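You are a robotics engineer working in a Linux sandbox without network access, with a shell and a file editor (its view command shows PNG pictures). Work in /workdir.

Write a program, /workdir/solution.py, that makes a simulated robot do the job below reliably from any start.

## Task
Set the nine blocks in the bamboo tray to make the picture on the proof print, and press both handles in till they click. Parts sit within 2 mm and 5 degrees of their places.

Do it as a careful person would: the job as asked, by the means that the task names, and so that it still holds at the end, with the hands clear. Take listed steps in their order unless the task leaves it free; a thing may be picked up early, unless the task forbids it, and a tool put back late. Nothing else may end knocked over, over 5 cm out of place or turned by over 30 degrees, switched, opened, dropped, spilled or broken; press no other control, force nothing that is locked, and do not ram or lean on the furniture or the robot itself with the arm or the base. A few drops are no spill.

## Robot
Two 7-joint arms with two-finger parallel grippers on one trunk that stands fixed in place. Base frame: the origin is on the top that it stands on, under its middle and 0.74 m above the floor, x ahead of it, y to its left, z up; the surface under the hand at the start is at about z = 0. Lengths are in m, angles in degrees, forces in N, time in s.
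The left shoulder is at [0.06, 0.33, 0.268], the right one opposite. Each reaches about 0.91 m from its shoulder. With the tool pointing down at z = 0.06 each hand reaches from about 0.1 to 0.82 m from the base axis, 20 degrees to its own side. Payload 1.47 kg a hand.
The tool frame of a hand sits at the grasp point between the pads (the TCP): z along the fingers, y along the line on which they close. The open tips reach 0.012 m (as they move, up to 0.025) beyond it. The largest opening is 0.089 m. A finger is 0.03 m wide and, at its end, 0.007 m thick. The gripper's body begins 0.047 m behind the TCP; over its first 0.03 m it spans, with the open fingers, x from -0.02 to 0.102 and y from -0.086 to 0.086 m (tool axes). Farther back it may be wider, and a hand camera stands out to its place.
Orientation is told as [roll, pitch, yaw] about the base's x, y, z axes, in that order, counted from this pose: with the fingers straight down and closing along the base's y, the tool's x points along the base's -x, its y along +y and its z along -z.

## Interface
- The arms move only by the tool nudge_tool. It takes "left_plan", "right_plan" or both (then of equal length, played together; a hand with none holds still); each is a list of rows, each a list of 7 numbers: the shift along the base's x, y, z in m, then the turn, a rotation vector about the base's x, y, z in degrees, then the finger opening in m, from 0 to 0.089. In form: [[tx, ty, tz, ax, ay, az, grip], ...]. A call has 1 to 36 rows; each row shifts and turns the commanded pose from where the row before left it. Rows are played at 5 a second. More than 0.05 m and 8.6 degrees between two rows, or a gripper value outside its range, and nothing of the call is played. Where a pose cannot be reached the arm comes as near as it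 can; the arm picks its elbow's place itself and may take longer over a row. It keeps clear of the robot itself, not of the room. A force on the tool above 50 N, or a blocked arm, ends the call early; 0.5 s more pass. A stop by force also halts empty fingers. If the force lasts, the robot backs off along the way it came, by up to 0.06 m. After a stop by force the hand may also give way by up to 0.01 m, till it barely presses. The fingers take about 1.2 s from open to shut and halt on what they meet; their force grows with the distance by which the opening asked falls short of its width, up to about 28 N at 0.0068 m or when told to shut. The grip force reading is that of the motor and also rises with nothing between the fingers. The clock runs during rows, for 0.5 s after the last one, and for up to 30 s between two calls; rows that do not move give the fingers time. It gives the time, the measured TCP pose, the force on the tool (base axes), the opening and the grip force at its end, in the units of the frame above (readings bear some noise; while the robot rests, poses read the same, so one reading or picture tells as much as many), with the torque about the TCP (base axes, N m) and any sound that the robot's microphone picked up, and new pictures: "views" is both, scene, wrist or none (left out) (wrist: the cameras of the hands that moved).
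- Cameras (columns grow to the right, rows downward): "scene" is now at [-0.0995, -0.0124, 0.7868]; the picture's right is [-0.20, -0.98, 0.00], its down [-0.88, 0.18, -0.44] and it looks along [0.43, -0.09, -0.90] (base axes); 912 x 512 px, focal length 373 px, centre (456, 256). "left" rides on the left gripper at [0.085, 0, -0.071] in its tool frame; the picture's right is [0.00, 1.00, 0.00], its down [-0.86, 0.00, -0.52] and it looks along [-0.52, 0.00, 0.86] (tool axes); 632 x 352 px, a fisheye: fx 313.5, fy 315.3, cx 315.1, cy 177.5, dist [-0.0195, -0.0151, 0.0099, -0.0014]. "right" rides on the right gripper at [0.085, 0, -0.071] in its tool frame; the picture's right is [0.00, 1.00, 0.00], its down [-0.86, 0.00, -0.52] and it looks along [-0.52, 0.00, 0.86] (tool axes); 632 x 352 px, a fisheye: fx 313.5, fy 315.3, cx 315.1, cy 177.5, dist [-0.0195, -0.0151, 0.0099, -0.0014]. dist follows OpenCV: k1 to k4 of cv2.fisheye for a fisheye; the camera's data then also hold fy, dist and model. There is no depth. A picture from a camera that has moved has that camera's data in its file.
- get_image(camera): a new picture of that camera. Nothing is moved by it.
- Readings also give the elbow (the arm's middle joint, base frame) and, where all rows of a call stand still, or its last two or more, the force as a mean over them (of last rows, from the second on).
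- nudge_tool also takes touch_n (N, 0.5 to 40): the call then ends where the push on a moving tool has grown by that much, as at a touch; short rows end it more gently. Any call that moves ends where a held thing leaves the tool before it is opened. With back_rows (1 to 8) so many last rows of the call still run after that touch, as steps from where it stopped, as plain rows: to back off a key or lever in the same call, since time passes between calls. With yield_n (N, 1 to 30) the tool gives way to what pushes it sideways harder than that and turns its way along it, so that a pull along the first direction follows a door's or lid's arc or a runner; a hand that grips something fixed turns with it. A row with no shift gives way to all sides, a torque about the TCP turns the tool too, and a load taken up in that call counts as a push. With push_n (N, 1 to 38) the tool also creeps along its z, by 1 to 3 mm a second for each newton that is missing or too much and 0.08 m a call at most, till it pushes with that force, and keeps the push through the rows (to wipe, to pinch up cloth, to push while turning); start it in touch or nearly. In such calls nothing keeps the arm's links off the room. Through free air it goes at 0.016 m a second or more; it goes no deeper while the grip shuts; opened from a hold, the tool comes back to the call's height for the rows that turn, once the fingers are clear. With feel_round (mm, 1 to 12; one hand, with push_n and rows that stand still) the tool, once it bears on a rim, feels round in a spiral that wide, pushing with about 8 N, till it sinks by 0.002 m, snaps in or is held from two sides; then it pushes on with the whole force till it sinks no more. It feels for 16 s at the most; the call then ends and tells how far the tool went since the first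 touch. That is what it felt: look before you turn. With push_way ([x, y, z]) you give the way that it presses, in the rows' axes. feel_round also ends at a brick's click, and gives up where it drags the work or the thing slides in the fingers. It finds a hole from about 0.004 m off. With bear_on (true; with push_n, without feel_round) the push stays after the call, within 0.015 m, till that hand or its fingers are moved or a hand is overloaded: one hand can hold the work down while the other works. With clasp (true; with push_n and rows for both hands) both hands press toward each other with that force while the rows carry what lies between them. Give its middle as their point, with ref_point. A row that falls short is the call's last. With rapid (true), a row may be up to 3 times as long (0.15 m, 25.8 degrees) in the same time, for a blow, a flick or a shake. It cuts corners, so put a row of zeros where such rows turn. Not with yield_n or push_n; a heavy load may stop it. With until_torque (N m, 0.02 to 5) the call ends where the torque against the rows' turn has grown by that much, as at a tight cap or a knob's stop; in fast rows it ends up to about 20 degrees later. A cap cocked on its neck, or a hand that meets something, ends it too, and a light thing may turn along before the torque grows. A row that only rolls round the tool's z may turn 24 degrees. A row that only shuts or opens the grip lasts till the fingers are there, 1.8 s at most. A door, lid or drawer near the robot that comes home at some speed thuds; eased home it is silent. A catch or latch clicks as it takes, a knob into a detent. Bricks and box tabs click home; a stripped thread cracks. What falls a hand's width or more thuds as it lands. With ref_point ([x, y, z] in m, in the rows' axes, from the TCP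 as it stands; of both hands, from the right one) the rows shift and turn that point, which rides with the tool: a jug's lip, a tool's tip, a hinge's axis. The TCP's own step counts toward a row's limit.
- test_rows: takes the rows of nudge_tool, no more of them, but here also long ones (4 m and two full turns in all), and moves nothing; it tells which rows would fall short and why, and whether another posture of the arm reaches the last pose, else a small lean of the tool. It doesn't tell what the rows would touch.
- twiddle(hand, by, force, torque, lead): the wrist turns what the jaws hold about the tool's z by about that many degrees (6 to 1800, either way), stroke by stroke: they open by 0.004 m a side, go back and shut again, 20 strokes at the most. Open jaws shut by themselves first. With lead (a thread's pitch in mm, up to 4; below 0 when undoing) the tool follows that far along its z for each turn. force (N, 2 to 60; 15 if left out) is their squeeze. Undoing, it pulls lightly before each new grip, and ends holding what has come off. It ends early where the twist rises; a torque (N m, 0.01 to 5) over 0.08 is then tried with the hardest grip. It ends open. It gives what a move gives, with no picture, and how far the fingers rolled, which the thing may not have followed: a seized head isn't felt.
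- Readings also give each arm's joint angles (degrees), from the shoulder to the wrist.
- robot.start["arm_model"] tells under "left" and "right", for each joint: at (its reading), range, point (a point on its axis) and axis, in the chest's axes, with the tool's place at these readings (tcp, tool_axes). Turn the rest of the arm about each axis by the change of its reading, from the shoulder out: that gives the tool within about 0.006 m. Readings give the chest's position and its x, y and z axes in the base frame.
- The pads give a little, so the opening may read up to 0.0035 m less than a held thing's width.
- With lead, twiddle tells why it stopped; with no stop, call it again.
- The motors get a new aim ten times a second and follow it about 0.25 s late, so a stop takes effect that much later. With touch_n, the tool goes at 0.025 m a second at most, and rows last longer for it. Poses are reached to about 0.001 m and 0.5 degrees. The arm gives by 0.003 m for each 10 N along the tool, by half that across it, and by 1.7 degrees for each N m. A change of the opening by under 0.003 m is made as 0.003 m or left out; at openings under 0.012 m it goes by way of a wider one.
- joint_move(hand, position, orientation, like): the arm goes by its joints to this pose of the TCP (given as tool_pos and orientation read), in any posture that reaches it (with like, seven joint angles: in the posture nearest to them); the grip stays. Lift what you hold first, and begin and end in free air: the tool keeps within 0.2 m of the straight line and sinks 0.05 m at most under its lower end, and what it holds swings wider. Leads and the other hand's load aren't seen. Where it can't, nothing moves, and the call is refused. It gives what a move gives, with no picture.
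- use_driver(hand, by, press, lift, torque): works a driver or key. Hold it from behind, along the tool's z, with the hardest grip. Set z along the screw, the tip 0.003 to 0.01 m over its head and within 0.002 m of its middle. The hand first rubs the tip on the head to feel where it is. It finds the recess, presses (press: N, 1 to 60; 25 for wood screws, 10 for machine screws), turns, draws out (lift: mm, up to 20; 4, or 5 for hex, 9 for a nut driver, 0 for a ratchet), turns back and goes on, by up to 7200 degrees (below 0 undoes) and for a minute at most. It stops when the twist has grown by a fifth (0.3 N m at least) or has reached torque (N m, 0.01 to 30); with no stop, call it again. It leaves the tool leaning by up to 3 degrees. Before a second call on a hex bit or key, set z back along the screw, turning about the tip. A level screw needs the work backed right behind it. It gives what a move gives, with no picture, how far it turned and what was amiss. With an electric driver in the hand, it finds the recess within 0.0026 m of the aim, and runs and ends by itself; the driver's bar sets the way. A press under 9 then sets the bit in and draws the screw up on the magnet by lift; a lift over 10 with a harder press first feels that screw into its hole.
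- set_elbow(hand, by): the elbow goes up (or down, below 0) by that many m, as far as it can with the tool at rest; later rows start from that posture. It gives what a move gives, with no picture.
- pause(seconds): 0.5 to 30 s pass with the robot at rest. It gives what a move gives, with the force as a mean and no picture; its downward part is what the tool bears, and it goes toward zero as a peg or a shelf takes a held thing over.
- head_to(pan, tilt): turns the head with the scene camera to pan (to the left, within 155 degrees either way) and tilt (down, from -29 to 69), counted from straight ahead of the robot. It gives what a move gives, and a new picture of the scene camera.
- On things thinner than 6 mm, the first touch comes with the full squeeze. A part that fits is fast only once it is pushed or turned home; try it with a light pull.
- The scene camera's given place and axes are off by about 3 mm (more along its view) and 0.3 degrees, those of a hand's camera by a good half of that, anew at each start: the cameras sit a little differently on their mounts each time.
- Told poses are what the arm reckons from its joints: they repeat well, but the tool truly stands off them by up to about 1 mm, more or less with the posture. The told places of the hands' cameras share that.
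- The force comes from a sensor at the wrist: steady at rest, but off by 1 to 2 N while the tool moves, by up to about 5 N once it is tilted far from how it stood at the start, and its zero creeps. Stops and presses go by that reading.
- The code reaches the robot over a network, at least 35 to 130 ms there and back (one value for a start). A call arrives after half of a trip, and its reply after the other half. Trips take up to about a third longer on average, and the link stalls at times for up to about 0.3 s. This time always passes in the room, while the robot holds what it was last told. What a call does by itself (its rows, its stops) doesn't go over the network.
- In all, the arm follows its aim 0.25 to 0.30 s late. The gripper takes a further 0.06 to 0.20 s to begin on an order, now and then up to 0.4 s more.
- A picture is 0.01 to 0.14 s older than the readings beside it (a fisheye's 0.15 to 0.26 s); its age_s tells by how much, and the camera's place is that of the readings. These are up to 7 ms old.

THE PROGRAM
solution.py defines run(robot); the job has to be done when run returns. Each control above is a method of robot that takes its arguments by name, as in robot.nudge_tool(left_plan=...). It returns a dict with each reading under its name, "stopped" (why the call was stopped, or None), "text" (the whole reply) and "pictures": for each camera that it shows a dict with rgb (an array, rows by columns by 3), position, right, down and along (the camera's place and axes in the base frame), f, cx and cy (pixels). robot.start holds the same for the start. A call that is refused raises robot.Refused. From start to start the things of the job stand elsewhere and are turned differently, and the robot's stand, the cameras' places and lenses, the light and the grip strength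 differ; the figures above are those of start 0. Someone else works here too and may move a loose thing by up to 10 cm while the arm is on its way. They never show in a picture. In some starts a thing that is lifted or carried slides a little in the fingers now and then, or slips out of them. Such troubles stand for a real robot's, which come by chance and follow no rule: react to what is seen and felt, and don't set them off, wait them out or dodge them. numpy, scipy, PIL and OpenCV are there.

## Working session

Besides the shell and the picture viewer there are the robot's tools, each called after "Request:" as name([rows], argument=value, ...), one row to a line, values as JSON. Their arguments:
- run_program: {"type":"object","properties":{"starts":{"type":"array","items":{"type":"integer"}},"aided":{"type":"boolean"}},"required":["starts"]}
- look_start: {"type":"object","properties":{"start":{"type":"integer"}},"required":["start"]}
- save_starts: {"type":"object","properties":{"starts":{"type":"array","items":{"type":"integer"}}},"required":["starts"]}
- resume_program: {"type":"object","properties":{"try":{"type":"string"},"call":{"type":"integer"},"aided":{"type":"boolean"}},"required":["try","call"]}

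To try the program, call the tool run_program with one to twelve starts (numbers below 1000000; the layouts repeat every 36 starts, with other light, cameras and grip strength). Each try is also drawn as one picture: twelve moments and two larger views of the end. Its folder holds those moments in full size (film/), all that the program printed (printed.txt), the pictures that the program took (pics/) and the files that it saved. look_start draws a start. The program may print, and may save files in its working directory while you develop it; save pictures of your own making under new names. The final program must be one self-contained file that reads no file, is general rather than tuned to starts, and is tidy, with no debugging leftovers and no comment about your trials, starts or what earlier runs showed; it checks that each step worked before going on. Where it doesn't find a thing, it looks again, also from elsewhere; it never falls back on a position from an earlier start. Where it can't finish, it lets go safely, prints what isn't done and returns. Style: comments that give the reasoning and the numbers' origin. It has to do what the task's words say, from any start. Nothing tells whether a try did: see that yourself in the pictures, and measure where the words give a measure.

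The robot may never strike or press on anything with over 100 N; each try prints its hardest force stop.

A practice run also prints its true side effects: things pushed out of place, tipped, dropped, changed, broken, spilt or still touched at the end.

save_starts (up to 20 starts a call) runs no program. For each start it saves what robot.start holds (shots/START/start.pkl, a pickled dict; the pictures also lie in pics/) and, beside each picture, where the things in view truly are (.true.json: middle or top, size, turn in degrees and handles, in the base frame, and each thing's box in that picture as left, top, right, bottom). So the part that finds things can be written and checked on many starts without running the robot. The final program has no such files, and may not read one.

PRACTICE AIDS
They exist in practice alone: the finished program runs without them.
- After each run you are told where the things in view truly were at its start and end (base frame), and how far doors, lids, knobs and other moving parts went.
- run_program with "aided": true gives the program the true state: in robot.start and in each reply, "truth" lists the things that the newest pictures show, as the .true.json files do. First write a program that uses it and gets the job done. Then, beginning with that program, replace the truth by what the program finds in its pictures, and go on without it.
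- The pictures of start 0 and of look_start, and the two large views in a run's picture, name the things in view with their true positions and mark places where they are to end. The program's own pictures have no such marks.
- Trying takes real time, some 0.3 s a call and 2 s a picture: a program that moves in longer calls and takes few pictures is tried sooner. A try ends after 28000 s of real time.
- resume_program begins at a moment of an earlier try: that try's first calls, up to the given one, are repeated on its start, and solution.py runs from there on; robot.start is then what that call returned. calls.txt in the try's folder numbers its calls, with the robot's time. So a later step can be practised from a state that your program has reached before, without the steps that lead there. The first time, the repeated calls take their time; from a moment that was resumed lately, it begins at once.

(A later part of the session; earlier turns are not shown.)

```bash
cd /workdir && for s in 8 10 13 34; do echo "--- $s"; grep -B24 -A14 "does not go in" runs/021_start$s/log.txt | grep -v "^ *[0-9.]* view .*s$" | cut -c1-190 | grep -v END; done
```

```text
--- 8
 154.4   in hand change [-0.1 -0.2 -0.1 -0.   0.4  0.1] err 0.3 -0.5 0.6 yaw -0.4 tilt 1 tray (0.3140 -0.1501 0.0271 y-90.2 t0.2)
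 154.4   OFF [-0.49  1.4  -0.35 -0.24  0.63  0.24]
 159.5   touch z 0.0571 off [-0.2 -0.2 -0.8  0.2  0.2  0.2] F [0.4 0.1 0.1] True
 160.6   in hand change [ 0.7  0.  -0.4  0.  -0.4 -0.1] err 0.9 -0.5 0.4 yaw 0.0 tilt 0 tray (0.3142 -0.1500 0.0268 y-90.2 t0.2)
 160.6   OFF [ 1.33  0.45  1.11  0.18 -0.29 -0.21]
 166.1   touch z 0.0570 off [-0.  -0.5 -1.5  0.1 -0.1 -0.2] F [-0.4  0.  -0.3] True
 167.1   in hand change [-2.4  0.2  2.3  0.  -1.3 -0.1] err -4.7 -0.6 -2.0 yaw -0.3 tilt 0 tray (0.3144 -0.1502 0.0268 y-90.2 t0.2)
 167.1   OFF [-0.61  0.45  0.87 -0.15 -1.18  0.17]
 172.3   touch z 0.0570 off [-0.1  0.3 -0.8 -0.1 -0.  -0.3] F [-0.3  0.   0.5] True
 173.4   in hand change [-0.8 -0.1  1.2  0.   0.6 -0.1] err -2.2 0.2 -1.2 yaw -0.3 tilt 1 tray (0.3142 -0.1500 0.0268 y-90.2 t0.1)
 173.4   OFF [-0.89 -0.16  1.12  0.08  0.63  0.11]
 178.7   touch z 0.0577 off [-0.2  0.1 -0.6 -0.1  0.1 -0. ] F [ 0.4  0.2 -0.3] True
 179.7   in hand change [ 1.   0.1 -1.1 -0.   0.8  0.1] err 0.7 -0.1 0.1 yaw -0.3 tilt 1 tray (0.3142 -0.1503 0.0268 y-90.2 t0.2)
 179.7   OFF [ 1.34 -0.17  0.35  0.14  0.73  0.13]
 185.3   touch z 0.0570 off [-0.3  0.1 -1.  -0.   0.1  0.1] F [ 0.1  0.  -0.3] True
 186.3   in hand change [ 0.7 -0.2 -1.   0.  -0.3 -0. ] err 0.2 0.4 0.3 yaw -0.0 tilt 0 tray (0.3143 -0.1501 0.0270 y-90.2 t0.2)
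 186.3   OFF [ 0.7   0.54  1.25  0.01 -0.36 -0.15]
 191.6   touch z 0.0571 off [ 0.3  0.1 -1.2 -0.  -0.3  0.1] F [0.  0.  0.2] True
 194.4   TROUBLE the block in row 2, column 1 does not go in
 195.6 == PICK blue
 207.0   close_on right blue (0.3868 -0.3496 0.0175 y-162.6 t0.7) err -0.2 0.4 0.5 yaw -0.6 tilt 0 cost 40 yaw 180 lean 0 at [0.    0.    0.022] open 0.053
 218.7   in hand change [-0.5 -0.4 -0.2 -0.1  0.3  0.2] err 0.1 -0.7 0.4 yaw -0.6 tilt 1 tray (0.3154 -0.1500 0.0265 y-90.2 t0.2)
 225.9   touch z 0.0557 off [-0.1  0.1  0.6  0.1 -0.5  0.1] F [-0.4 -0.1  0.4] True
 226.9   in hand change [ 0.4  0.1  0.2 -0.   0.2  0.2] err -0.7 -0.4 0.1 yaw -0.7 tilt 0 tray (0.3154 -0.1499 0.0263 y-90.2 t0.2)
 226.9   OFF [-0.22 -2.71 -0.21 -0.16  0.34  0.52]
 233.3   touch z 0.0518 off [-0.   0.5 -3.7 -0.1 -0.2 -0.2] F [-0.1 -0.1  0.1] True
 236.2   SEAT blue err 0.6 -1.1 -0.6 yaw -0.2 tilt 0
 238.9 == PICK pink
--
 757.6   close_on right handle 2 (0.4569 -0.3075 0.0132 y166.1 t108.0) err -1.1 -1.5 -0.8 yaw -0.9 tilt 109 cost 124 yaw 0 lean 103 at [ 0.02  -0.015  0.011] open 0.030
 765.3   HANDOVER from right
 777.2   in hand change [ 2.6 -1.8 -3.6  0.1 -4.9  0. ] err -0.8 -2.1 -1.8 yaw 3.5 tilt 45 tray (0.3153 -0.1500 0.0257 y-90.3 t0.1)
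 777.2   close_on left handle 2 (0.2572 0.0969 0.1092 y-118.5 t45.2) err -0.8 -2.1 -1.8 yaw 3.5 tilt 45 cost 0 yaw 0 lean 0 at [-0.     0.023  0.033] open 0.030
 793.6   handed; width 0.014 F [ 0.6 -0.2 -0.3]
 807.1   touch z 0.0797 off [ 0.4 -0.3 -1.6 -0.1  0.1  0.1] F [1.  0.  0.9] True
 814.9   in hand change [ 0.2  0.4 -1.  -0.   0.2 -0.1] err 0.3 -0.7 -1.4 yaw 0.3 tilt 0 tray (0.3144 -0.1506 0.0261 y-89.9 t0.1)
 814.9   in hand change [-0.2  0.  -0.1 -0.1  0.2  0. ] err 0.0 -0.7 -1.4 yaw 0.2 tilt 0 tray (0.3144 -0.1506 0.0261 y-89.9 t0.1)
 814.9   OFF [-0.36  3.16  0.73  0.13  0.5  -0.08]
 822.0   touch z 0.0729 off [-0.3 -0.2 -7.4  0.3 -0.1  0.1] F [0.5 0.5 0.3] True
 825.0   PRESS (0.3144 -0.2586 0.0409 y-89.8 t0.2) err -0.6 -0.6 -1.1 yaw 0.2 tilt 0
 830.6   HOLD jut -120 right (0.2655 -0.3284 0.1227 y179.6 t133.4) [-0.8  0.  -0.2]
 834.0   CALL 587 nudge_tool ['heard: snap'] None [0.3153, -0.2601, 0.0873] [0.2655, -0.3284, 0.1228]
 835.1   SEAT handle 2 err -0.3 -0.6 -0.6 yaw 0.1 tilt 0
 836.1 == INSPECT
 946.7   PROUD [ 0.  -0.2 -0.1  0.  -0.2 -0.4 -0.1 -0.3 -0.7]
--- 10
 240.6   in hand change [ 0.5 -0.   0.1  0.   0.2 -0. ] err 1.3 -1.0 -0.1 yaw 0.1 tilt 0 tray (0.3462 -0.0379 0.0259 y-89.9 t0.2)
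 240.6   OFF [ 0.56  1.97 -0.26  0.22  0.42  0.05]
 246.4   touch z 0.0543 off [-0.3 -0.5 -1.6  0.2 -0.1  0.3] F [ 1.3  0.3 -1.1] True
 247.5   in hand change [ 0.1  0.1 -0.8  0.  -0.2 -0. ] err -0.1 -0.5 -0.9 yaw 0.5 tilt 0 tray (0.3459 -0.0378 0.0261 y-89.8 t0.2)
 247.5   OFF [ 0.76  0.55  1.86 -0.08  0.02 -0.38]
 253.0   touch z 0.0552 off [-0.1  0.8 -1.2 -0.1 -0.2 -0. ] F [ 0.2  0.2 -0.2] True
 254.1   in hand change [ 1.5  0.1 -1.5  0.   0.1 -0.1] err 1.3 -1.3 0.2 yaw 0.2 tilt 0 tray (0.3462 -0.0380 0.0262 y-89.8 t0.2)
 254.1   OFF [-0.39 -0.83  0.85  0.11  0.28  0.  ]
 259.6   touch z 0.0550 off [-0.1 -0.  -1.  -0.1 -0.3 -0. ] F [-0.3 -0.4  0.4] True
 260.6   in hand change [-0.7 -0.   0.1  0.  -0.8 -0. ] err -1.0 -1.0 -1.1 yaw 0.2 tilt 0 tray (0.3457 -0.0380 0.0264 y-89.8 t0.2)
 260.6   OFF [-0.91 -0.2   0.97  0.06 -0.52 -0.02]
 266.1   touch z 0.0550 off [ 0.1 -0.5 -0.9  0.1 -0.2  0. ] F [ 0.   0.2 -0.6] True
 267.2   in hand change [ 0.8 -0.4 -1.6  0.  -0.9  0. ] err 0.8 -1.3 1.2 yaw 0.2 tilt 1 tray (0.3459 -0.0378 0.0264 y-89.8 t0.2)
 267.2   OFF [ 1.53  0.22  0.84 -0.13 -0.76 -0.01]
 273.1   touch z 0.0541 off [-0.1  0.4 -2.   0.2  0.1  0. ] F [-0.4 -0.1 -0.8] True
 274.1   in hand change [ 1.1  0.5 -0.5  0.   1.2  0. ] err -0.1 -1.6 -1.0 yaw 0.2 tilt 2 tray (0.3459 -0.0379 0.0263 y-89.8 t0.2)
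 274.1   OFF [-0.69  0.47  1.55 -0.23  1.13 -0.  ]
 279.4   touch z 0.0560 off [ 0.3  0.5  0.2  0.4 -0.   0. ] F [ 0.2 -0.1 -0.3] True
 282.2   TROUBLE the block in row 3, column 1 does not go in
 283.2 == PICK orange
 291.0   CALL 198 nudge_tool ['right hand out of reach, approached as far as the arm can: row 3 (row 3: the arm would meet the other arm; short by 0.004 m and 1.0 degrees)'] None [0.2702, 0.
 292.0   close_on right orange (0.0510 0.1618 0.0062 y-77.2 t0.5) err -0.0 -0.2 0.2 yaw -0.2 tilt 0 cost 96 yaw 90 lean 12 at [0.005 0.    0.024] open 0.060
 298.7   TROUBLE the fingers missed the block in row 2, column 3
 300.7 == PICK pink
 315.8 view 41 call 215 left eye [0.431 0.175 0.179] 1.8s LOST yellow
 320.2   close_on left pink (0.3412 0.1667 0.0175 y-172.6 t0.9) err 0.2 -1.3 0.5 yaw -0.6 tilt 0 cost 0 yaw 90 lean 0 at [0.    0.    0.022] open 0.060
 333.3   in hand change [ 0.4  1.  -0.4 -0.  -0.4  0.1] err 0.9 0.7 1.1 yaw 0.0 tilt 2 tray (0.3471 -0.0381 0.0267 y-89.8 t0.0)
 340.8   touch z 0.0563 off [-0.2  0.2  1.4  0.2  0.2  0.3] F [-0.1  0.1  0.2] True
--
1001.7   close_on left handle 2 (0.2014 -0.3131 0.0106 y-2.2 t72.0) err -0.6 -2.1 -1.4 yaw -2.2 tilt 66 cost 124 yaw 0 lean 77 at [-0.02   0.015  0.02 ] open 0.030
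1009.8   HANDOVER from left
1026.9   in hand change [ 4.  -1.6  0.9 -0.1  3.7  0. ] err 0.0 1.3 -1.5 yaw -2.2 tilt 45 tray (0.3458 -0.0385 0.0268 y-89.9 t0.2)
1026.9   close_on right handle 2 (0.3840 -0.0997 0.1065 y-87.2 t45.0) err 0.0 1.3 -1.5 yaw -2.2 tilt 45 cost 0 yaw 180 lean 0 at [-0.    -0.022  0.033] open 0.030
1041.0   handed; width 0.014 F [-0.5  0.3 -0.7]
1053.7   touch z 0.0804 off [ 0.2 -0.2 -0.8 -0.2 -0.  -0.1] F [-1.3  0.2  0. ] True
1061.5   in hand change [-0.5  2.3  1.2  0.   0.3 -0. ] err 0.2 -2.2 -3.0 yaw 0.0 tilt 0 tray (0.3462 -0.0382 0.0257 y-89.9 t0.2)
1061.5   in hand change [-0.3 -1.4 -1.4  0.1  0.8 -0.4] err -0.1 -0.8 -1.6 yaw 0.4 tilt 0 tray (0.3462 -0.0382 0.0257 y-89.9 t0.2)
1061.5   OFF [ 0.58  3.62  0.56  0.09  1.07 -0.33]
1067.3   touch z 0.0793 off [ 0.3  0.4 -1.2  0.2 -0.1 -0.2] F [-0.8  0.2 -0.7] True
1070.9   drops in True
1074.1   PRESS (0.3462 -0.1463 0.0410 y90.1 t0.2) err -0.8 -1.3 -1.0 yaw 0.1 tilt 0
1078.8   HOLD jut -120 left (0.2963 -0.0805 0.1225 y-179.7 t133.0) [-1.5  0.7  2.1]
1085.1   CALL 744 nudge_tool ['heard: snap'] stopped in row 14 (right hand): the force on the tool changed by as much as was asked; the commanded pose now  [0.2963, -0.0804, 0.1225] [0.3463,
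1086.3   SEAT handle 2 err -0.8 -1.3 -1.0 yaw 0.1 tilt 0
1087.3 == INSPECT
1182.1   PROUD [0.4 0.3 0.3 0.4 0.3 0.  0.6 0.4 0.2]
--- 13
 118.8   in hand change [ 4.2  0.2 -4.1  0.   2.6 -0. ] err 5.6 1.3 3.5 yaw 0.2 tilt 1 tray (0.3161 0.1009 0.0256 y-90.0 t0.1)
 118.8   OFF [-1.22  2.64 -1.18  0.11  2.82 -0.16]
 124.4   touch z 0.0584 off [-0.3 -0.3  0.1  0.2 -0.   0.1] F [-0.5  0.   0.3] True
 125.4   in hand change [-1.7 -0.3  1.3  0.  -3.4 -0.1] err 1.0 1.0 -1.4 yaw 0.2 tilt 2 tray (0.3157 0.1011 0.0255 y-90.0 t0.2)
 125.4   OFF [ 0.47  0.05 -0.33 -0.21 -3.38 -0.23]
 130.7   touch z 0.0592 off [0.4 0.3 1.1 0.  0.2 0.2] F [ 0.  -0.2  0.1] True
 131.8   in hand change [-0.1  0.1  0.3  0.   0.8 -0. ] err 1.8 1.2 -0.7 yaw 0.3 tilt 1 tray (0.3158 0.1011 0.0256 y-90.0 t0.1)
 131.8   OFF [ 0.6  -0.09  0.05 -0.02  0.6  -0.26]
 137.4   touch z 0.0584 off [ 0.5  0.4 -0.8  0.   0.4  0.3] F [-1.   0.3  0.4] True
 138.5   in hand change [-0.3 -0.2  0.1  0.  -0.8 -0.1] err 0.6 0.7 -1.2 yaw 0.3 tilt 0 tray (0.3158 0.1010 0.0256 y-90.0 t0.1)
 138.5   OFF [-1.1  -0.66  0.6  -0.02 -1.22 -0.29]
 144.1   touch z 0.0584 off [ 0.2  0.1 -0.6  0.   0.5  0.3] F [-0.2  0.1 -0.4] True
 145.2   in hand change [ 1.5  0.3 -1.2  0.   1.   0. ] err 2.7 0.7 0.4 yaw 0.3 tilt 0 tray (0.3158 0.1010 0.0258 y-89.9 t0.1)
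 145.2   OFF [ 0.3   0.32  0.89 -0.03  0.49 -0.24]
 150.7   touch z 0.0585 off [-0.3 -0.3 -1.   0.4 -0.2 -0.3] F [ 0.1  0.2 -0.1] True
 151.8   in hand change [ 4.2 -0.  -4.4  0.   2.   0. ] err 5.7 1.2 3.1 yaw -0.2 tilt 0 tray (0.3159 0.1009 0.0255 y-89.9 t0.1)
 151.8   OFF [-0.75  0.73 -0.08 -0.43  2.25  0.32]
 156.9   touch z 0.0598 off [0.3 0.3 1.4 0.  0.2 0.1] F [-0.3 -0.2  0.2] True
 159.5   TROUBLE the block in row 2, column 1 does not go in
 160.6 == PICK teal
 168.1 view 20 call 108 left eye [ 0.156 -0.094  0.176] 0.6s MOVED 15 green(0.3074 0.1493 0.0352 y-94.9 t7.2)err -7.6 -10.7 6.2 yaw -3.9 tilt 0
 171.5   close_on left teal (0.2379 -0.1029 0.0175 y81.8 t1.0) err -2.1 1.1 0.5 yaw -0.2 tilt 0 cost 0 yaw -0 lean 0 at [0.    0.    0.022] open 0.060
 185.0 view 22 call 120 left eye [0.338 0.161 0.184] 0.8s MOVED 15 green(0.3158 0.1608 0.0297 y-91.8 t5.1)err 0.8 0.8 0.7 yaw -0.8 tilt 0
 185.0   in hand change [-1.6 -0.5  2.1 -0.1  0.6  0.2] err 0.9 1.2 -1.2 yaw -0.0 tilt 1 tray (0.3156 0.1010 0.0257 y-89.9 t0.1)
 192.9   touch z 0.0562 off [-0.2  0.4  0.  -0.2  0.  -0.2] F [-0.5 -0.3  0.1] True
 194.0   in hand change [-0.5  0.6  1.  -0.  -0.4  0. ] err -0.0 0.2 -2.4 yaw -0.1 tilt 1 tray (0.3156 0.1008 0.0254 y-89.9 t0.1)
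 194.0   OFF [-0.42  2.48 -0.24  0.2  -0.4   0.2 ]
 199.6   touch z 0.0531 off [-0.   0.2 -2.9 -0.2  0.  -0. ] F [-0.1 -0.3  0.2] True
 202.5   SEAT teal err 0.5 0.7 -1.6 yaw 0.1 tilt 0
 205.1 == PICK blue
--
 831.8   HOLD jut -120 right (0.3661 -0.0740 0.1276 y-0.4 t132.6) [-0.2  0.2 -0.4]
 834.5   CALL 583 nudge_tool ['heard: snap'] stopped in row 10 (left hand): the force on the tool changed by as much as was asked; the commanded pose now l [0.3157, -0.0072, 0.0874] [0.3661,
 835.7   SEAT handle 1 err 0.2 0.6 -1.4 yaw 0.1 tilt 0
 836.7 == PICK handle 2
 847.9   close_on right handle 2 (0.3610 -0.0983 0.0326 y-60.5 t0.2) err 0.0 -0.3 -0.4 yaw -0.5 tilt 0 cost 0 yaw 180 lean 0 at [-0.    -0.019  0.033] open 0.030
 868.7   touch z 0.0811 off [-0.2  0.5 -0.1  0.3 -0.1 -0.1] F [-0.2  1.7 -0.5] True
 873.0   in hand change [-0.2  0.1  2.2 -0.   0.6 -0.1] err -0.2 -0.1 -2.1 yaw 0.0 tilt 0 tray (0.3153 0.1007 0.0265 y-90.0 t0.2)
 873.0   in hand change [ 0.1 -0.6 -0.2 -0.  -0.1 -0.4] err -0.1 0.5 -1.9 yaw 0.4 tilt 0 tray (0.3153 0.1007 0.0265 y-90.0 t0.2)
 873.0   OFF [ 0.34  1.28  2.09 -0.12  0.69 -0.39]
 880.3   touch z 0.0752 off [ 0.5 -0.1 -8.  -0.3 -0.2 -0.1] F [-0.1  0.8  0.1] True
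 883.1   PRESS (0.3159 0.2085 0.0402 y89.9 t0.5) err 0.9 0.5 -1.8 yaw -0.1 tilt 0
 888.1   HOLD jut -121 left (0.2971 0.2985 0.1128 y135.3 t127.2) [-0.8 -0.4 -0.8]
 891.6   CALL 625 nudge_tool ['heard: snap'] stopped in row 14 (right hand): the force on the tool changed by as much as was asked; the commanded pose now  [0.2971, 0.2985, 0.1128] [0.3142, 
 892.9   SEAT handle 2 err 0.2 0.8 -0.8 yaw 0.0 tilt 0
 893.9 == INSPECT
 995.4   PROUD [0.7 0.4 0.5 1.  0.8 0.4 1.2 1.1 0.8]
--- 34
 121.5   in hand change [ 0.4 -0.1 -0.5 -0.  -0.4  0.1] err -0.6 -0.1 0.0 yaw 0.0 tilt 2 tray (0.2682 -0.1331 0.0252 y-8.9 t0.9)
 121.5   OFF [-0.13 -1.95 -0.32 -0.36  0.45  0.13]
 126.9   touch z 0.0549 off [ 0.2  0.4  1.3  0.1 -0.3 -0.1] F [-0.2 -0.3 -0.4] True
 128.0   in hand change [ 0.2 -0.1 -0.2 -0.1  0.1  0.4] err -0.3 0.3 0.9 yaw -0.3 tilt 2 tray (0.2682 -0.1330 0.0253 y-8.9 t0.9)
 128.0   OFF [-0.4  -0.33 -1.17 -0.22  0.21  0.49]
 134.4   touch z 0.0516 off [ 0.3 -0.3 -2.1  0.2  0.1  0. ] F [-0.2  0.3  0. ] True
 135.6   in hand change [-0.4  0.1  0.9 -0.1 -1.3  0.3] err 0.3 0.7 -0.7 yaw -0.1 tilt 2 tray (0.2683 -0.1330 0.0252 y-8.8 t0.9)
 135.6   OFF [0.44 0.06 1.79 0.05 1.13 0.31]
 141.0   touch z 0.0551 off [ 0.4  0.4  1.7  0.1  0.4 -0. ] F [-0.2 -0.5 -0.2] True
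 142.1   in hand change [-0.2 -0.3 -0.  -0.1  1.6  0.2] err -0.5 0.2 0.0 yaw -1.1 tilt 2 tray (0.2684 -0.1330 0.0251 y-8.8 t0.9)
 142.1   OFF [ 0.45 -0.36 -2.   -0.46 -1.77  0.28]
 147.7   touch z 0.0546 off [-0.8  0.5  1.5  0.3  0.2 -0.4] F [-0.3 -0.3 -0.3] True
 148.8   in hand change [-0.2  0.1  0.3 -0.1 -0.1  0.1] err -0.6 0.7 -0.3 yaw -1.2 tilt 1 tray (0.2686 -0.1331 0.0253 y-8.7 t0.9)
 148.8   OFF [-0.73  0.1  -0.89  0.05 -0.35  0.5 ]
 154.7   touch z 0.0535 off [-0.5 -0.1 -0.6 -0.1  0.3  0. ] F [-0.1 -1.  -0.2] True
 155.8   in hand change [ 2.4 -0.1 -2.5 -0.   1.3  0.1] err -1.8 0.6 2.3 yaw -0.8 tilt 1 tray (0.2685 -0.1333 0.0253 y-8.8 t0.9)
 155.8   OFF [ 1.16 -0.81 -0.24 -0.17 -1.63  0.02]
 161.4   touch z 0.0551 off [ 0.2 -0.3  1.7  0.2  0.2 -0. ] F [ 0.4 -0.2  0.1] True
 164.6   TROUBLE the block in row 3, column 1 does not go in
 165.6 == PICK green
 177.4   close_on right green (0.3435 -0.3013 0.0173 y51.8 t0.5) err 0.5 -0.3 0.3 yaw -0.2 tilt 0 cost 0 yaw 180 lean 0 at [0.    0.    0.022] open 0.060
 191.2   in hand change [-0.6 -0.1  0.9 -0.1 -0.4  0.3] err 0.3 0.5 -0.6 yaw 0.1 tilt 0 tray (0.2681 -0.1322 0.0251 y-8.8 t0.8)
 198.7   touch z 0.0543 off [-0.4  0.1  0.7  0.1 -0.  -0.1] F [-0.3 -0.1 -0.2] True
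 199.8   in hand change [ 0.6 -0.  -0.3 -0.   0.2  0.1] err -0.2 -0.1 0.4 yaw 0.1 tilt 1 tray (0.2678 -0.1325 0.0254 y-8.7 t0.8)
 199.8   OFF [ 2.47 -0.94 -0.14  0.36 -0.12  0.18]
 205.9   touch z 0.0505 off [-0.1  0.1 -3.9  0.2  0.  -0.2] F [-0.2 -0.1  0.1] True
 208.9   SEAT green err 0.4 0.6 -0.4 yaw 0.3 tilt 1
 211.7 == PICK blue
--
 847.4   close_on right handle 2 (0.2935 -0.5136 0.0069 y50.2 t90.0) err 1.5 -0.6 -0.1 yaw 0.2 tilt 90 cost 264 yaw 180 lean 103 at [0.023 0.015 0.01 ] open 0.021
 852.7   held width 0.0152
 856.2   HANDOVER from right
 871.2   in hand change [ 0.4  1.8  0.4 -0.  -0.   0. ] err 0.2 -0.2 -2.0 yaw -0.1 tilt 50 tray (0.2675 -0.1333 0.0261 y-8.7 t0.6)
 871.2   close_on left handle 2 (0.3802 -0.1012 0.1070 y-90.1 t44.9) err 0.2 -0.2 -2.0 yaw -0.1 tilt 50 cost 0 yaw 180 lean 0 at [-0.    -0.019  0.033] open 0.030
 883.7   handed; width 0.0144 F [ 0.2  0.7 -0.4]
 903.5   touch z 0.0811 off [ 0.4  0.1 -1.8  0.  -0.1 -0. ] F [0.3 0.4 0.3] True
 910.7   in hand change [ 0.7 -1.9  0.9 -0.   0.2  0.1] err -1.8 -0.3 -2.0 yaw 0.3 tilt 0 tray (0.2678 -0.1341 0.0258 y-8.6 t1.0)
 910.7   in hand change [-0.5  1.7 -1.6 -0.   0.6  0.2] err -0.3 -1.1 -0.4 yaw 0.2 tilt 0 tray (0.2678 -0.1341 0.0258 y-8.6 t1.0)
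 910.7   OFF [-2.53 -0.01  1.02 -1.06  0.4   0.23]
 918.6   touch z 0.0737 off [ 0.2  0.2 -8.   0.2 -0.3  0.2] F [-0.3  0.4  0.6] True
 921.9   PRESS (0.3746 -0.1498 0.0416 y171.6 t1.2) err 0.6 -0.8 -1.4 yaw -0.4 tilt 1
 926.9   HOLD jut -63 right (0.4392 -0.2106 0.1206 y-90.1 t132.1) [ 0.  -0.5 -0.2]
 930.4   CALL 620 nudge_tool ['heard: snap'] stopped in row 14 (left hand): the force on the tool changed by as much as was asked; the commanded pose now l [0.3733, -0.1497, 0.0884] [0.4392,
 931.7   SEAT handle 2 err 0.3 -1.1 0.7 yaw -0.6 tilt 1
 932.7 == INSPECT
1033.1   PROUD [-0.  -0.1 -0.3 -0.1 -0.  -0.1 -0.3 -0.2 -0.3]
```

```bash
cd /workdir && cat src/p2_vision.py | sed -n 1,330p
```

```text
# ------------------------------------------------------------------------------------------
# Pictures
# ------------------------------------------------------------------------------------------
CELL = .002                  # m a pixel in the top views that are searched
WOOD = np.array([.21, -.30])             # the table's log(red / green) and log(blue / green)
BRIGHTER = np.ones(3) / np.sqrt(3)
FAR = .0016                  # m a pixel: the parts can't be told beyond that,
SHARP = .0012                # and one that doesn't show within this is not there


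def chroma(rgb):
    """log(red / green) and log(blue / green): shade drops out. The 8 calms the noise of dark pixels."""
    return np.log((rgb[..., ::2] + 8) / (rgb[..., 1:2] + 8))


def ramp(value, low, high):
    return np.clip((value - low) / (high - low), 0, 1).astype(np.float32)


def vividness(rgb):
    """0 for the colours of board, walls, table and tray, which lie on one line of chroma from
    bluish grey to bamboo; 1 for paint that is well off that line."""
    return ramp(np.linalg.norm(off_line(chroma(rgb), (-.08, .12), (.28, -.52)), axis=-1), .09, .22)


def off_line(points, a, b):
    way = np.subtract(b, a)
    return points - a - np.clip((points - a) @ way / (way @ way), 0, 1)[..., None] * way


def brownness(rgb):
    """1 for the handles' red brown, which lies a little to the red side of that line."""
    red, blue = chroma(rgb).transpose(2, 0, 1)
    off = red + .7 * blue
    return ramp(off, .03, .11) * ramp(off, .40, .30) * ramp(red, .05, .12)


def blurred(image, sigma):
    return cv2.GaussianBlur(image, (0, 0), sigma)


def white_balance(rgb):
    """Gains that give the table, the commonest colour near WOOD, its usual colour."""
    rgb = blurred(np.float32(rgb), 1)[::3, ::3]
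    colours, wood = chroma(rgb[rgb[..., 1] > 50]), WOOD
    for radius in (.15, .1, .06, .04, .04):
        near = colours[np.linalg.norm(colours - wood, axis=1) < radius]
        wood = np.median(near, 0) if len(near) else wood
    return np.exp(np.insert(WOOD - wood, 1, 0))


class View:
    """A picture from a hand's fisheye camera, with the parts of the robot that block its sight."""

    def __init__(self, picture, gains=(1, 1, 1), offset=(0, 0, 0), blocked=Solids()):
        self.rgb = blurred(picture['rgb'] * np.float32(gains), .6)
        axes = np.transpose([picture[name] for name in ('right', 'down', 'along')])
        self.pose = pose(picture['position'], axes) @ pose(offset)
        self.blocked = blocked
        self.focal = np.float32([picture['f'], picture['fy']])
        self.centre = np.float32([picture['cx'], picture['cy']]) - .5     # OpenCV counts from a pixel's middle
        self.bend = np.float32([*picture['dist'][::-1], 1])

    @property
    def eye(self):
        return self.pose[:3, 3]

    def changed(self, **attributes):
        view = copy.copy(self)
        vars(view).pop('handles_alone', None)
        vars(view).update(attributes)
        return view

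    def handles_alone(self):
        """This view with red brown black and all else white; shadows don't show in it. The
        nearer it is, the more of the grain can be blurred away."""
        calm = blurred(self.rgb, np.clip(.21 / self.eye[2], .7, 1.4))
        return self.changed(rgb=np.dstack([255 * (1 - blurred(brownness(calm), .8))] * 3))

    def project(self, points):
        c = np.float32((points - self.eye) @ self.pose[:3, :3])
        radius = np.hypot(c[..., 0], c[..., 1]) + np.float32(1e-9)
        angle = np.arctan2(radius, c[..., 2])
        stretch = angle * np.polyval(self.bend, np.minimum(angle, 1.5) ** 2) / radius
        return self.centre + self.focal * stretch[..., None] * c[..., :2]

    def frames(self, points):
        """Which points lie in the picture, whose corners outside the image circle are black."""
        uv, size = self.project(points), np.array(self.rgb.shape[1::-1])
        return ((uv > 3) & (uv < size - 4)).all(-1) & (
            np.linalg.norm(uv - self.centre, axis=-1) < size[0] / 2 - 6)

    def sees(self, points, others=Solids()):
        return self.frames(points) & ~(self.blocked + others).hide(self.eye, points)

    def sample(self, points, image=None):
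        """The image's values at points (rows, columns, 3)."""
        return cv2.remap(self.rgb if image is None else image, self.project(points), None, cv2.INTER_LINEAR)

    def pixel(self, points):
        """The size of a pixel, in m, at the distance of the points."""
        return np.linalg.norm(points - self.eye, axis=-1) / self.focal[0]

    def blur(self, point):
        """The length of a pixel on a level face at that point."""
        return self.pixel(point) / max(unit(self.eye - point)[2], .1)

    def at_height(self, point, z):
        """The point at height z that is seen in line with the given one."""
        return self.eye + (point - self.eye) * (z - self.eye[2]) / (point[2] - self.eye[2])


class TopView:
    """A view redrawn on a level plane: rows run along y, columns along x."""

    def __init__(self, view, z, others):
        reach = np.clip(2.2 * view.eye[2], .35, .5)         # beyond that the view is too slanted
        steps = np.arange(-reach, reach, CELL)
        self.points = np.dstack([*np.meshgrid(view.eye[0] + steps, view.eye[1] + steps),
                                 np.full((len(steps),) * 2, z)])
        coarse = self.points[2::4, 2::4]
        seen = view.sees(coarse.reshape(-1, 3), others).reshape(coarse.shape[:2])
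        seen &= np.linalg.norm(coarse[..., :2] - view.eye[:2], axis=-1) < reach
        seen = cv2.resize(np.uint8(seen), (len(steps),) * 2, interpolation=cv2.INTER_NEAREST)
        x, y, w, h = cv2.boundingRect(seen) if seen.any() else (0, 0, 8, 8)
        self.points, self.seen = self.points[y:y + h, x:x + w], seen[y:y + h, x:x + w]
        self.rgb = view.sample(self.points, blurred(view.rgb, .4 * CELL * view.focal[0] / view.eye[2]))

    def relative_light(self):
        """Brightness as a share of what is usual within some 6 cm."""
        light = self.rgb.mean(-1)
        light = np.where(self.seen, light, np.median(light[self.seen > 0]) if self.seen.any() else 1)
        return light / (cv2.medianBlur(np.uint8(np.clip(light, 1, 255)), 61))

    def edge_field(self):
        """Edges as vectors of twice their angle, so that their sign doesn't matter. Their
        length levels off for steps over a tenth, which wood grain doesn't reach."""
        gy, gx = np.gradient(np.log(self.rgb + 8), axis=(0, 1))
        field = np.dstack([(gx ** 2 - gy ** 2).sum(-1), (2 * gx * gy).sum(-1)])
        return blurred(field / ((gx ** 2 + gy ** 2).sum(-1, keepdims=True) + .06 ** 2), 1.2)

    def peaks(self, feature, stencil, yaws, count, spacing):
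        """The level poses at which a stencil matches a feature image best, with their scores.
        stencil(yaw) gives a square image."""
        feature = np.float32(np.atleast_3d(feature) * cv2.erode(self.seen, np.ones((3, 3)))[..., None])
        rim = [len(stencil(0)) // 2] * 4
        feature = cv2.copyMakeBorder(feature, *rim, cv2.BORDER_CONSTANT)
        scores = np.array([cv2.matchTemplate(feature, np.float32(stencil(yaw)), cv2.TM_CCORR) for yaw in yaws])
        best, which = scores.max(0), scores.argmax(0)
        found = []
        for _ in range(count):
            _, score, _, (column, row) = cv2.minMaxLoc(best)
            found.append((score, flat(*self.points[row, column], yaws[which[row, column]])))
            cv2.circle(best, (column, row), int(spacing / CELL), 0, -1)
        return found


def stencil_points(reach, yaw):
    """The cells of a square stencil, in the frame of a thing that is turned by yaw."""
    steps = np.arange(-int(reach / CELL), int(reach / CELL) + 1) * CELL
    return apply(turn(Z, -yaw), np.dstack([*np.meshgrid(steps, steps), np.zeros((len(steps),) * 2)]))


def contrast_stencil(inside, around):
    return inside / inside.sum() - around / around.sum()


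# ------------------------------------------------------------------------------------------
# Things, and how their edges are fitted to pictures
# ------------------------------------------------------------------------------------------
def marks(points, facing, across, step=(0, 0, 0), beyond=(0, 0, 0)):
    """Points on edges, as (n, 5, 3): the point; the normal of its face; the way across the edge
    within that face; the colour step that way (zero if not known); and the normal of the face
    beyond, where the edge is a box's."""
    return np.stack(np.broadcast_arrays(points, facing, across, step, beyond), 1).astype(float)


def along_edge(middle, way, half, spacing):
    """Points along an edge, short of its ends, where other edges would disturb them."""
    half -= min(.003, half / 3)
    return middle + np.linspace(-half, half, int(2 * half / spacing) + 2)[:, None] * way


def box_marks(middle, half, spacing, step=(0, 0, 0)):
    found = []
    for facing, across in itertools.product(np.vstack([np.eye(3), -np.eye(3)]), repeat=2):
        way = np.cross(facing, across)
        if way.any():
            points = along_edge(middle + (facing + across) * half, way, np.abs(way) @ half, spacing)
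            found.append(marks(points, facing, across, step, across))
    return np.vstack(found)


def hole_marks(x):
    outward = np.array([apply(turn(Z, angle), X) for angle in range(0, 360, 30)])
    return np.vstack([marks(middle + HOLE_R * outward, Z, outward, BRIGHTER)
                      for middle in lattice((-x, x), (-HOLE_Y, HOLE_Y), [0])])


class Thing:
    """boxes and marks are in the thing's own frame; pose is None until it is found."""
    rounding = 0.
    heart = np.zeros(3)      # the middle of its bulk
    sure = .6                # the quality of a check from which on it counts as seen

    def __init__(self, name, boxes, edge_marks):
        self.name, self.boxes, self.marks = name, boxes, edge_marks
        self.pose = self.seen_in = self.in_hand = None
        self.seat = None             # its pose in the tray's frame, once it sits there
        self.missing = True          # not yet found, or not where it was last seen
        self.blur = np.inf           # that of the view which the pose is from
        self.outline = dots(np.vstack([
            apply(at, lattice(*(np.linspace(-h, h, min(int(h / .005), 10) + 2) for h in half))) for at, half in boxes]))

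    def solids(self, grown=0., T=None):
        return Solids(moved_boxes(self.pose if T is None else T,
                                  [(at, half + grown) for at, half in self.boxes]))

    def settled(self, T, view, supports, most):
        """One picture gives distance less well than direction: so slide the thing along the
        line of sight, by that much at most, to the lowest place that its supports allow."""
        poses = np.array([pose(view.at_height(T[:3, 3], z), T[:3, :3])
                          for z in T[2, 3] + np.arange(-most, most, .0005)])
        lowest = np.argmax(supports.headroom(apply(poses, self.outline[:, :3])) > -.0003)
        return poses[lowest] if lowest else T

    def showing(self, T, eye):
        """The marks that face the eye. Where a box shows the face beyond as a mere sliver,
        its two edges can't be told apart, and only the outer one is kept."""
        to_eye = unit(apply(inv(T), eye) - self.marks[:, 0])
        facing, beyond = (self.marks[:, 1] * to_eye).sum(1), (self.marks[:, 4] * to_eye).sum(1)
        outline = beyond < 0
        return np.where(outline, facing > 0, np.where(beyond > 0, np.minimum(facing, beyond) > .25, facing > .15))

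    def sightlines(self, T, view, chosen):
        """The marks' points and the directions across them as the view sees them."""
        points, facing, across = apply(T, chosen[:, 0]), *(chosen[:, k] @ T[:3, :3].T for k in (1, 2))
        way = np.cross(facing, across)
        side = unit(np.cross(points - view.eye, way))
        side *= np.sign((side * across).sum(1, keepdims=True))
        return points + self.rounding * side, side, way

    def visible(self, T, view, others):
        chosen = self.marks[self.showing(T, view.eye)]
        points, side, _ = self.sightlines(T, view, chosen)
        beside = 2 * side * view.pixel(points)[:, None]
        return chosen[view.sees(points + beside, others) & view.sees(points - beside, others)], len(chosen)

    def edge_offsets(self, T, view, chosen, reach):
        """How many pixels off each mark the picture's edge lies, and how strong it is (its
        step per pixel as a share of the brightness). Near edges are favoured."""
        points, side, way = self.sightlines(T, view, chosen)
        pixel = view.pixel(points)[:, None, None]
        steps = np.arange(-reach - 2, reach + 3)
        across = points[:, None] + pixel * steps[:, None] * side[:, None]
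        colours = sum(view.sample(across + k * pixel * way[:, None]) for k in (-1.5, 0, 1.5))
        change = (colours[:, 2:] - colours[:, :-2]) / 2 / (colours.mean((1, 2), keepdims=True) + 60)
        step = chosen[:, None, 3]
        strength = np.where(step.any(-1), (change * step).sum(-1), np.linalg.norm(change, axis=-1))
        before, here, after = strength[:, :-2], strength[:, 1:-1], strength[:, 2:]
        crest = (here >= before) & (here > after) & (here > 0)
        best = np.argmax(crest * np.sqrt(np.abs(here)) * np.exp(-(steps[2:-2] / reach) ** 2), 1)
        before, here, after, crest = (a[np.arange(len(best)), best] for a in (before, here, after, crest))
        offset = best - reach + (after - before) / (2 * np.maximum(2 * here - before - after, 1e-9))
        return np.where(crest, offset, 0), crest * here, points, side / pixel[:, 0]

    def fit(self, T, views, others, spread, reach=.005, axes=np.eye(3)):
        """Move T until the marks lie on the pictures' edges. spread is how far T may be off,
        along (m) and about (degrees) the axes. Returns the pose, the share of the visible marks
        that found their edge, and the share of the marks that are visible."""
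        start = T
        prior = np.kron(np.eye(2), axes).T / np.r_[spread[:3], np.radians(spread[3:])][:, None]
        for k, share in enumerate((1, 1, .7, .5, .35, .25, 0, 0, 0)):
            if k % 3 == 0:
                chosen = [self.visible(T, view, others) for view in views]
                count = sum(len(found) for found, _ in chosen)
                if count < 12:
                    return start, 0., 0.
            rows, offsets, weights, scales = [], [], [], []
            for view, (found, _) in zip(views, chosen):
                if len(found):
                    pixels = int(np.clip(share * reach / np.median(view.pixel(apply(T, found[:, 0]))), 2, 16))
                    offset, strength, points, side = self.edge_offsets(T, view, found, pixels)
                    rows.append(np.c_[side, np.cross(points - T[:3, 3], side)])
                    offsets.append(offset)
                    weights.append(ramp(strength, .02, .08))
                    scales.append(np.full(len(found), .3 * pixels))
            J, offset, weight, scale = (np.concatenate(a) for a in (rows, offsets, weights, scales))
            x = np.zeros(6)
            for _ in range(3):
                w = weight / (1 + ((offset - J @ x) / scale) ** 2) ** 2 / (1 + scale ** 2)
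                x = np.linalg.solve((J.T * w) @ J + prior.T @ prior,
                                    (J.T * w) @ offset + prior.T @ prior @ difference(T, start))
            T = varied(T, x)
        found = ramp(weight, 0, .5) * np.exp(-((offset - J @ x) / 1.2) ** 2)
        return T, found.mean(), count / sum(facing for _, facing in chosen)

    def fit_held(self, T, views, others, tool, reach=.003):
        """Between the pads it can slide, and swing about the line on which they close."""
        return self.fit(T, views, others, (.005, .002, .002, .3, 5, .5), reach, tool[:3, :3])[:2]


def mount_error(view, tool):
    """How far a camera sits off its told place, in its own axes. The open fingers show it:
    they are at a known place, and their outline is black on anything else."""
    edges = [((-.0141, .0444, -.006), Z, .016, -Y, -X), ((0, .0444, .0111), X, .012, -Y, Z),
             ((.0146, .0522, .003), Z, .007, X, Y), ((.0146, .0530, -.017), Z, .009, X, Y)]
    one = np.vstack([marks(along_edge(np.array(middle), way, half, .001), facing, across, BRIGHTER)
                     for middle, way, half, facing, across in edges])
    mirror = np.array([[1, -1, 1]] * 3 + [[1, 1, 1]] * 2)
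    fingers = Thing('fingers', finger_boxes(.089), np.vstack([one, one * mirror]))
    outline = view.changed(rgb=np.minimum(view.rgb.max(-1, keepdims=True), 110).repeat(3, -1))
    T, support, _ = fingers.fit(tool, [outline], Solids(), (.003, .003, .003, .01, .01, .01), .006)
    return (tool - T)[:3, 3] @ view.pose[:3, :3] * (support > .6)


class Plate(Thing):
    """The tray or the board: it lies about level, and is known by its outline and holes."""

    def __init__(self, name, boxes, edge_marks, height, lookalikes, blue):
        super().__init__(name, boxes, edge_marks)
        self.height, self.lookalikes, self.blue = height, lookalikes, blue
        self.own_marks, self.cargo = edge_marks, []      # the boxes of what sits in it, in its own frame

    def fill(self, parts):
        """What sits in it hides some edges and shows others: a pocket's near rim stands out
        against a block's side."""
        self.cargo = [box for part in parts for box in part.solids(.0015, part.seat).boxes]
        self.marks = np.vstack([self.own_marks] + [
```

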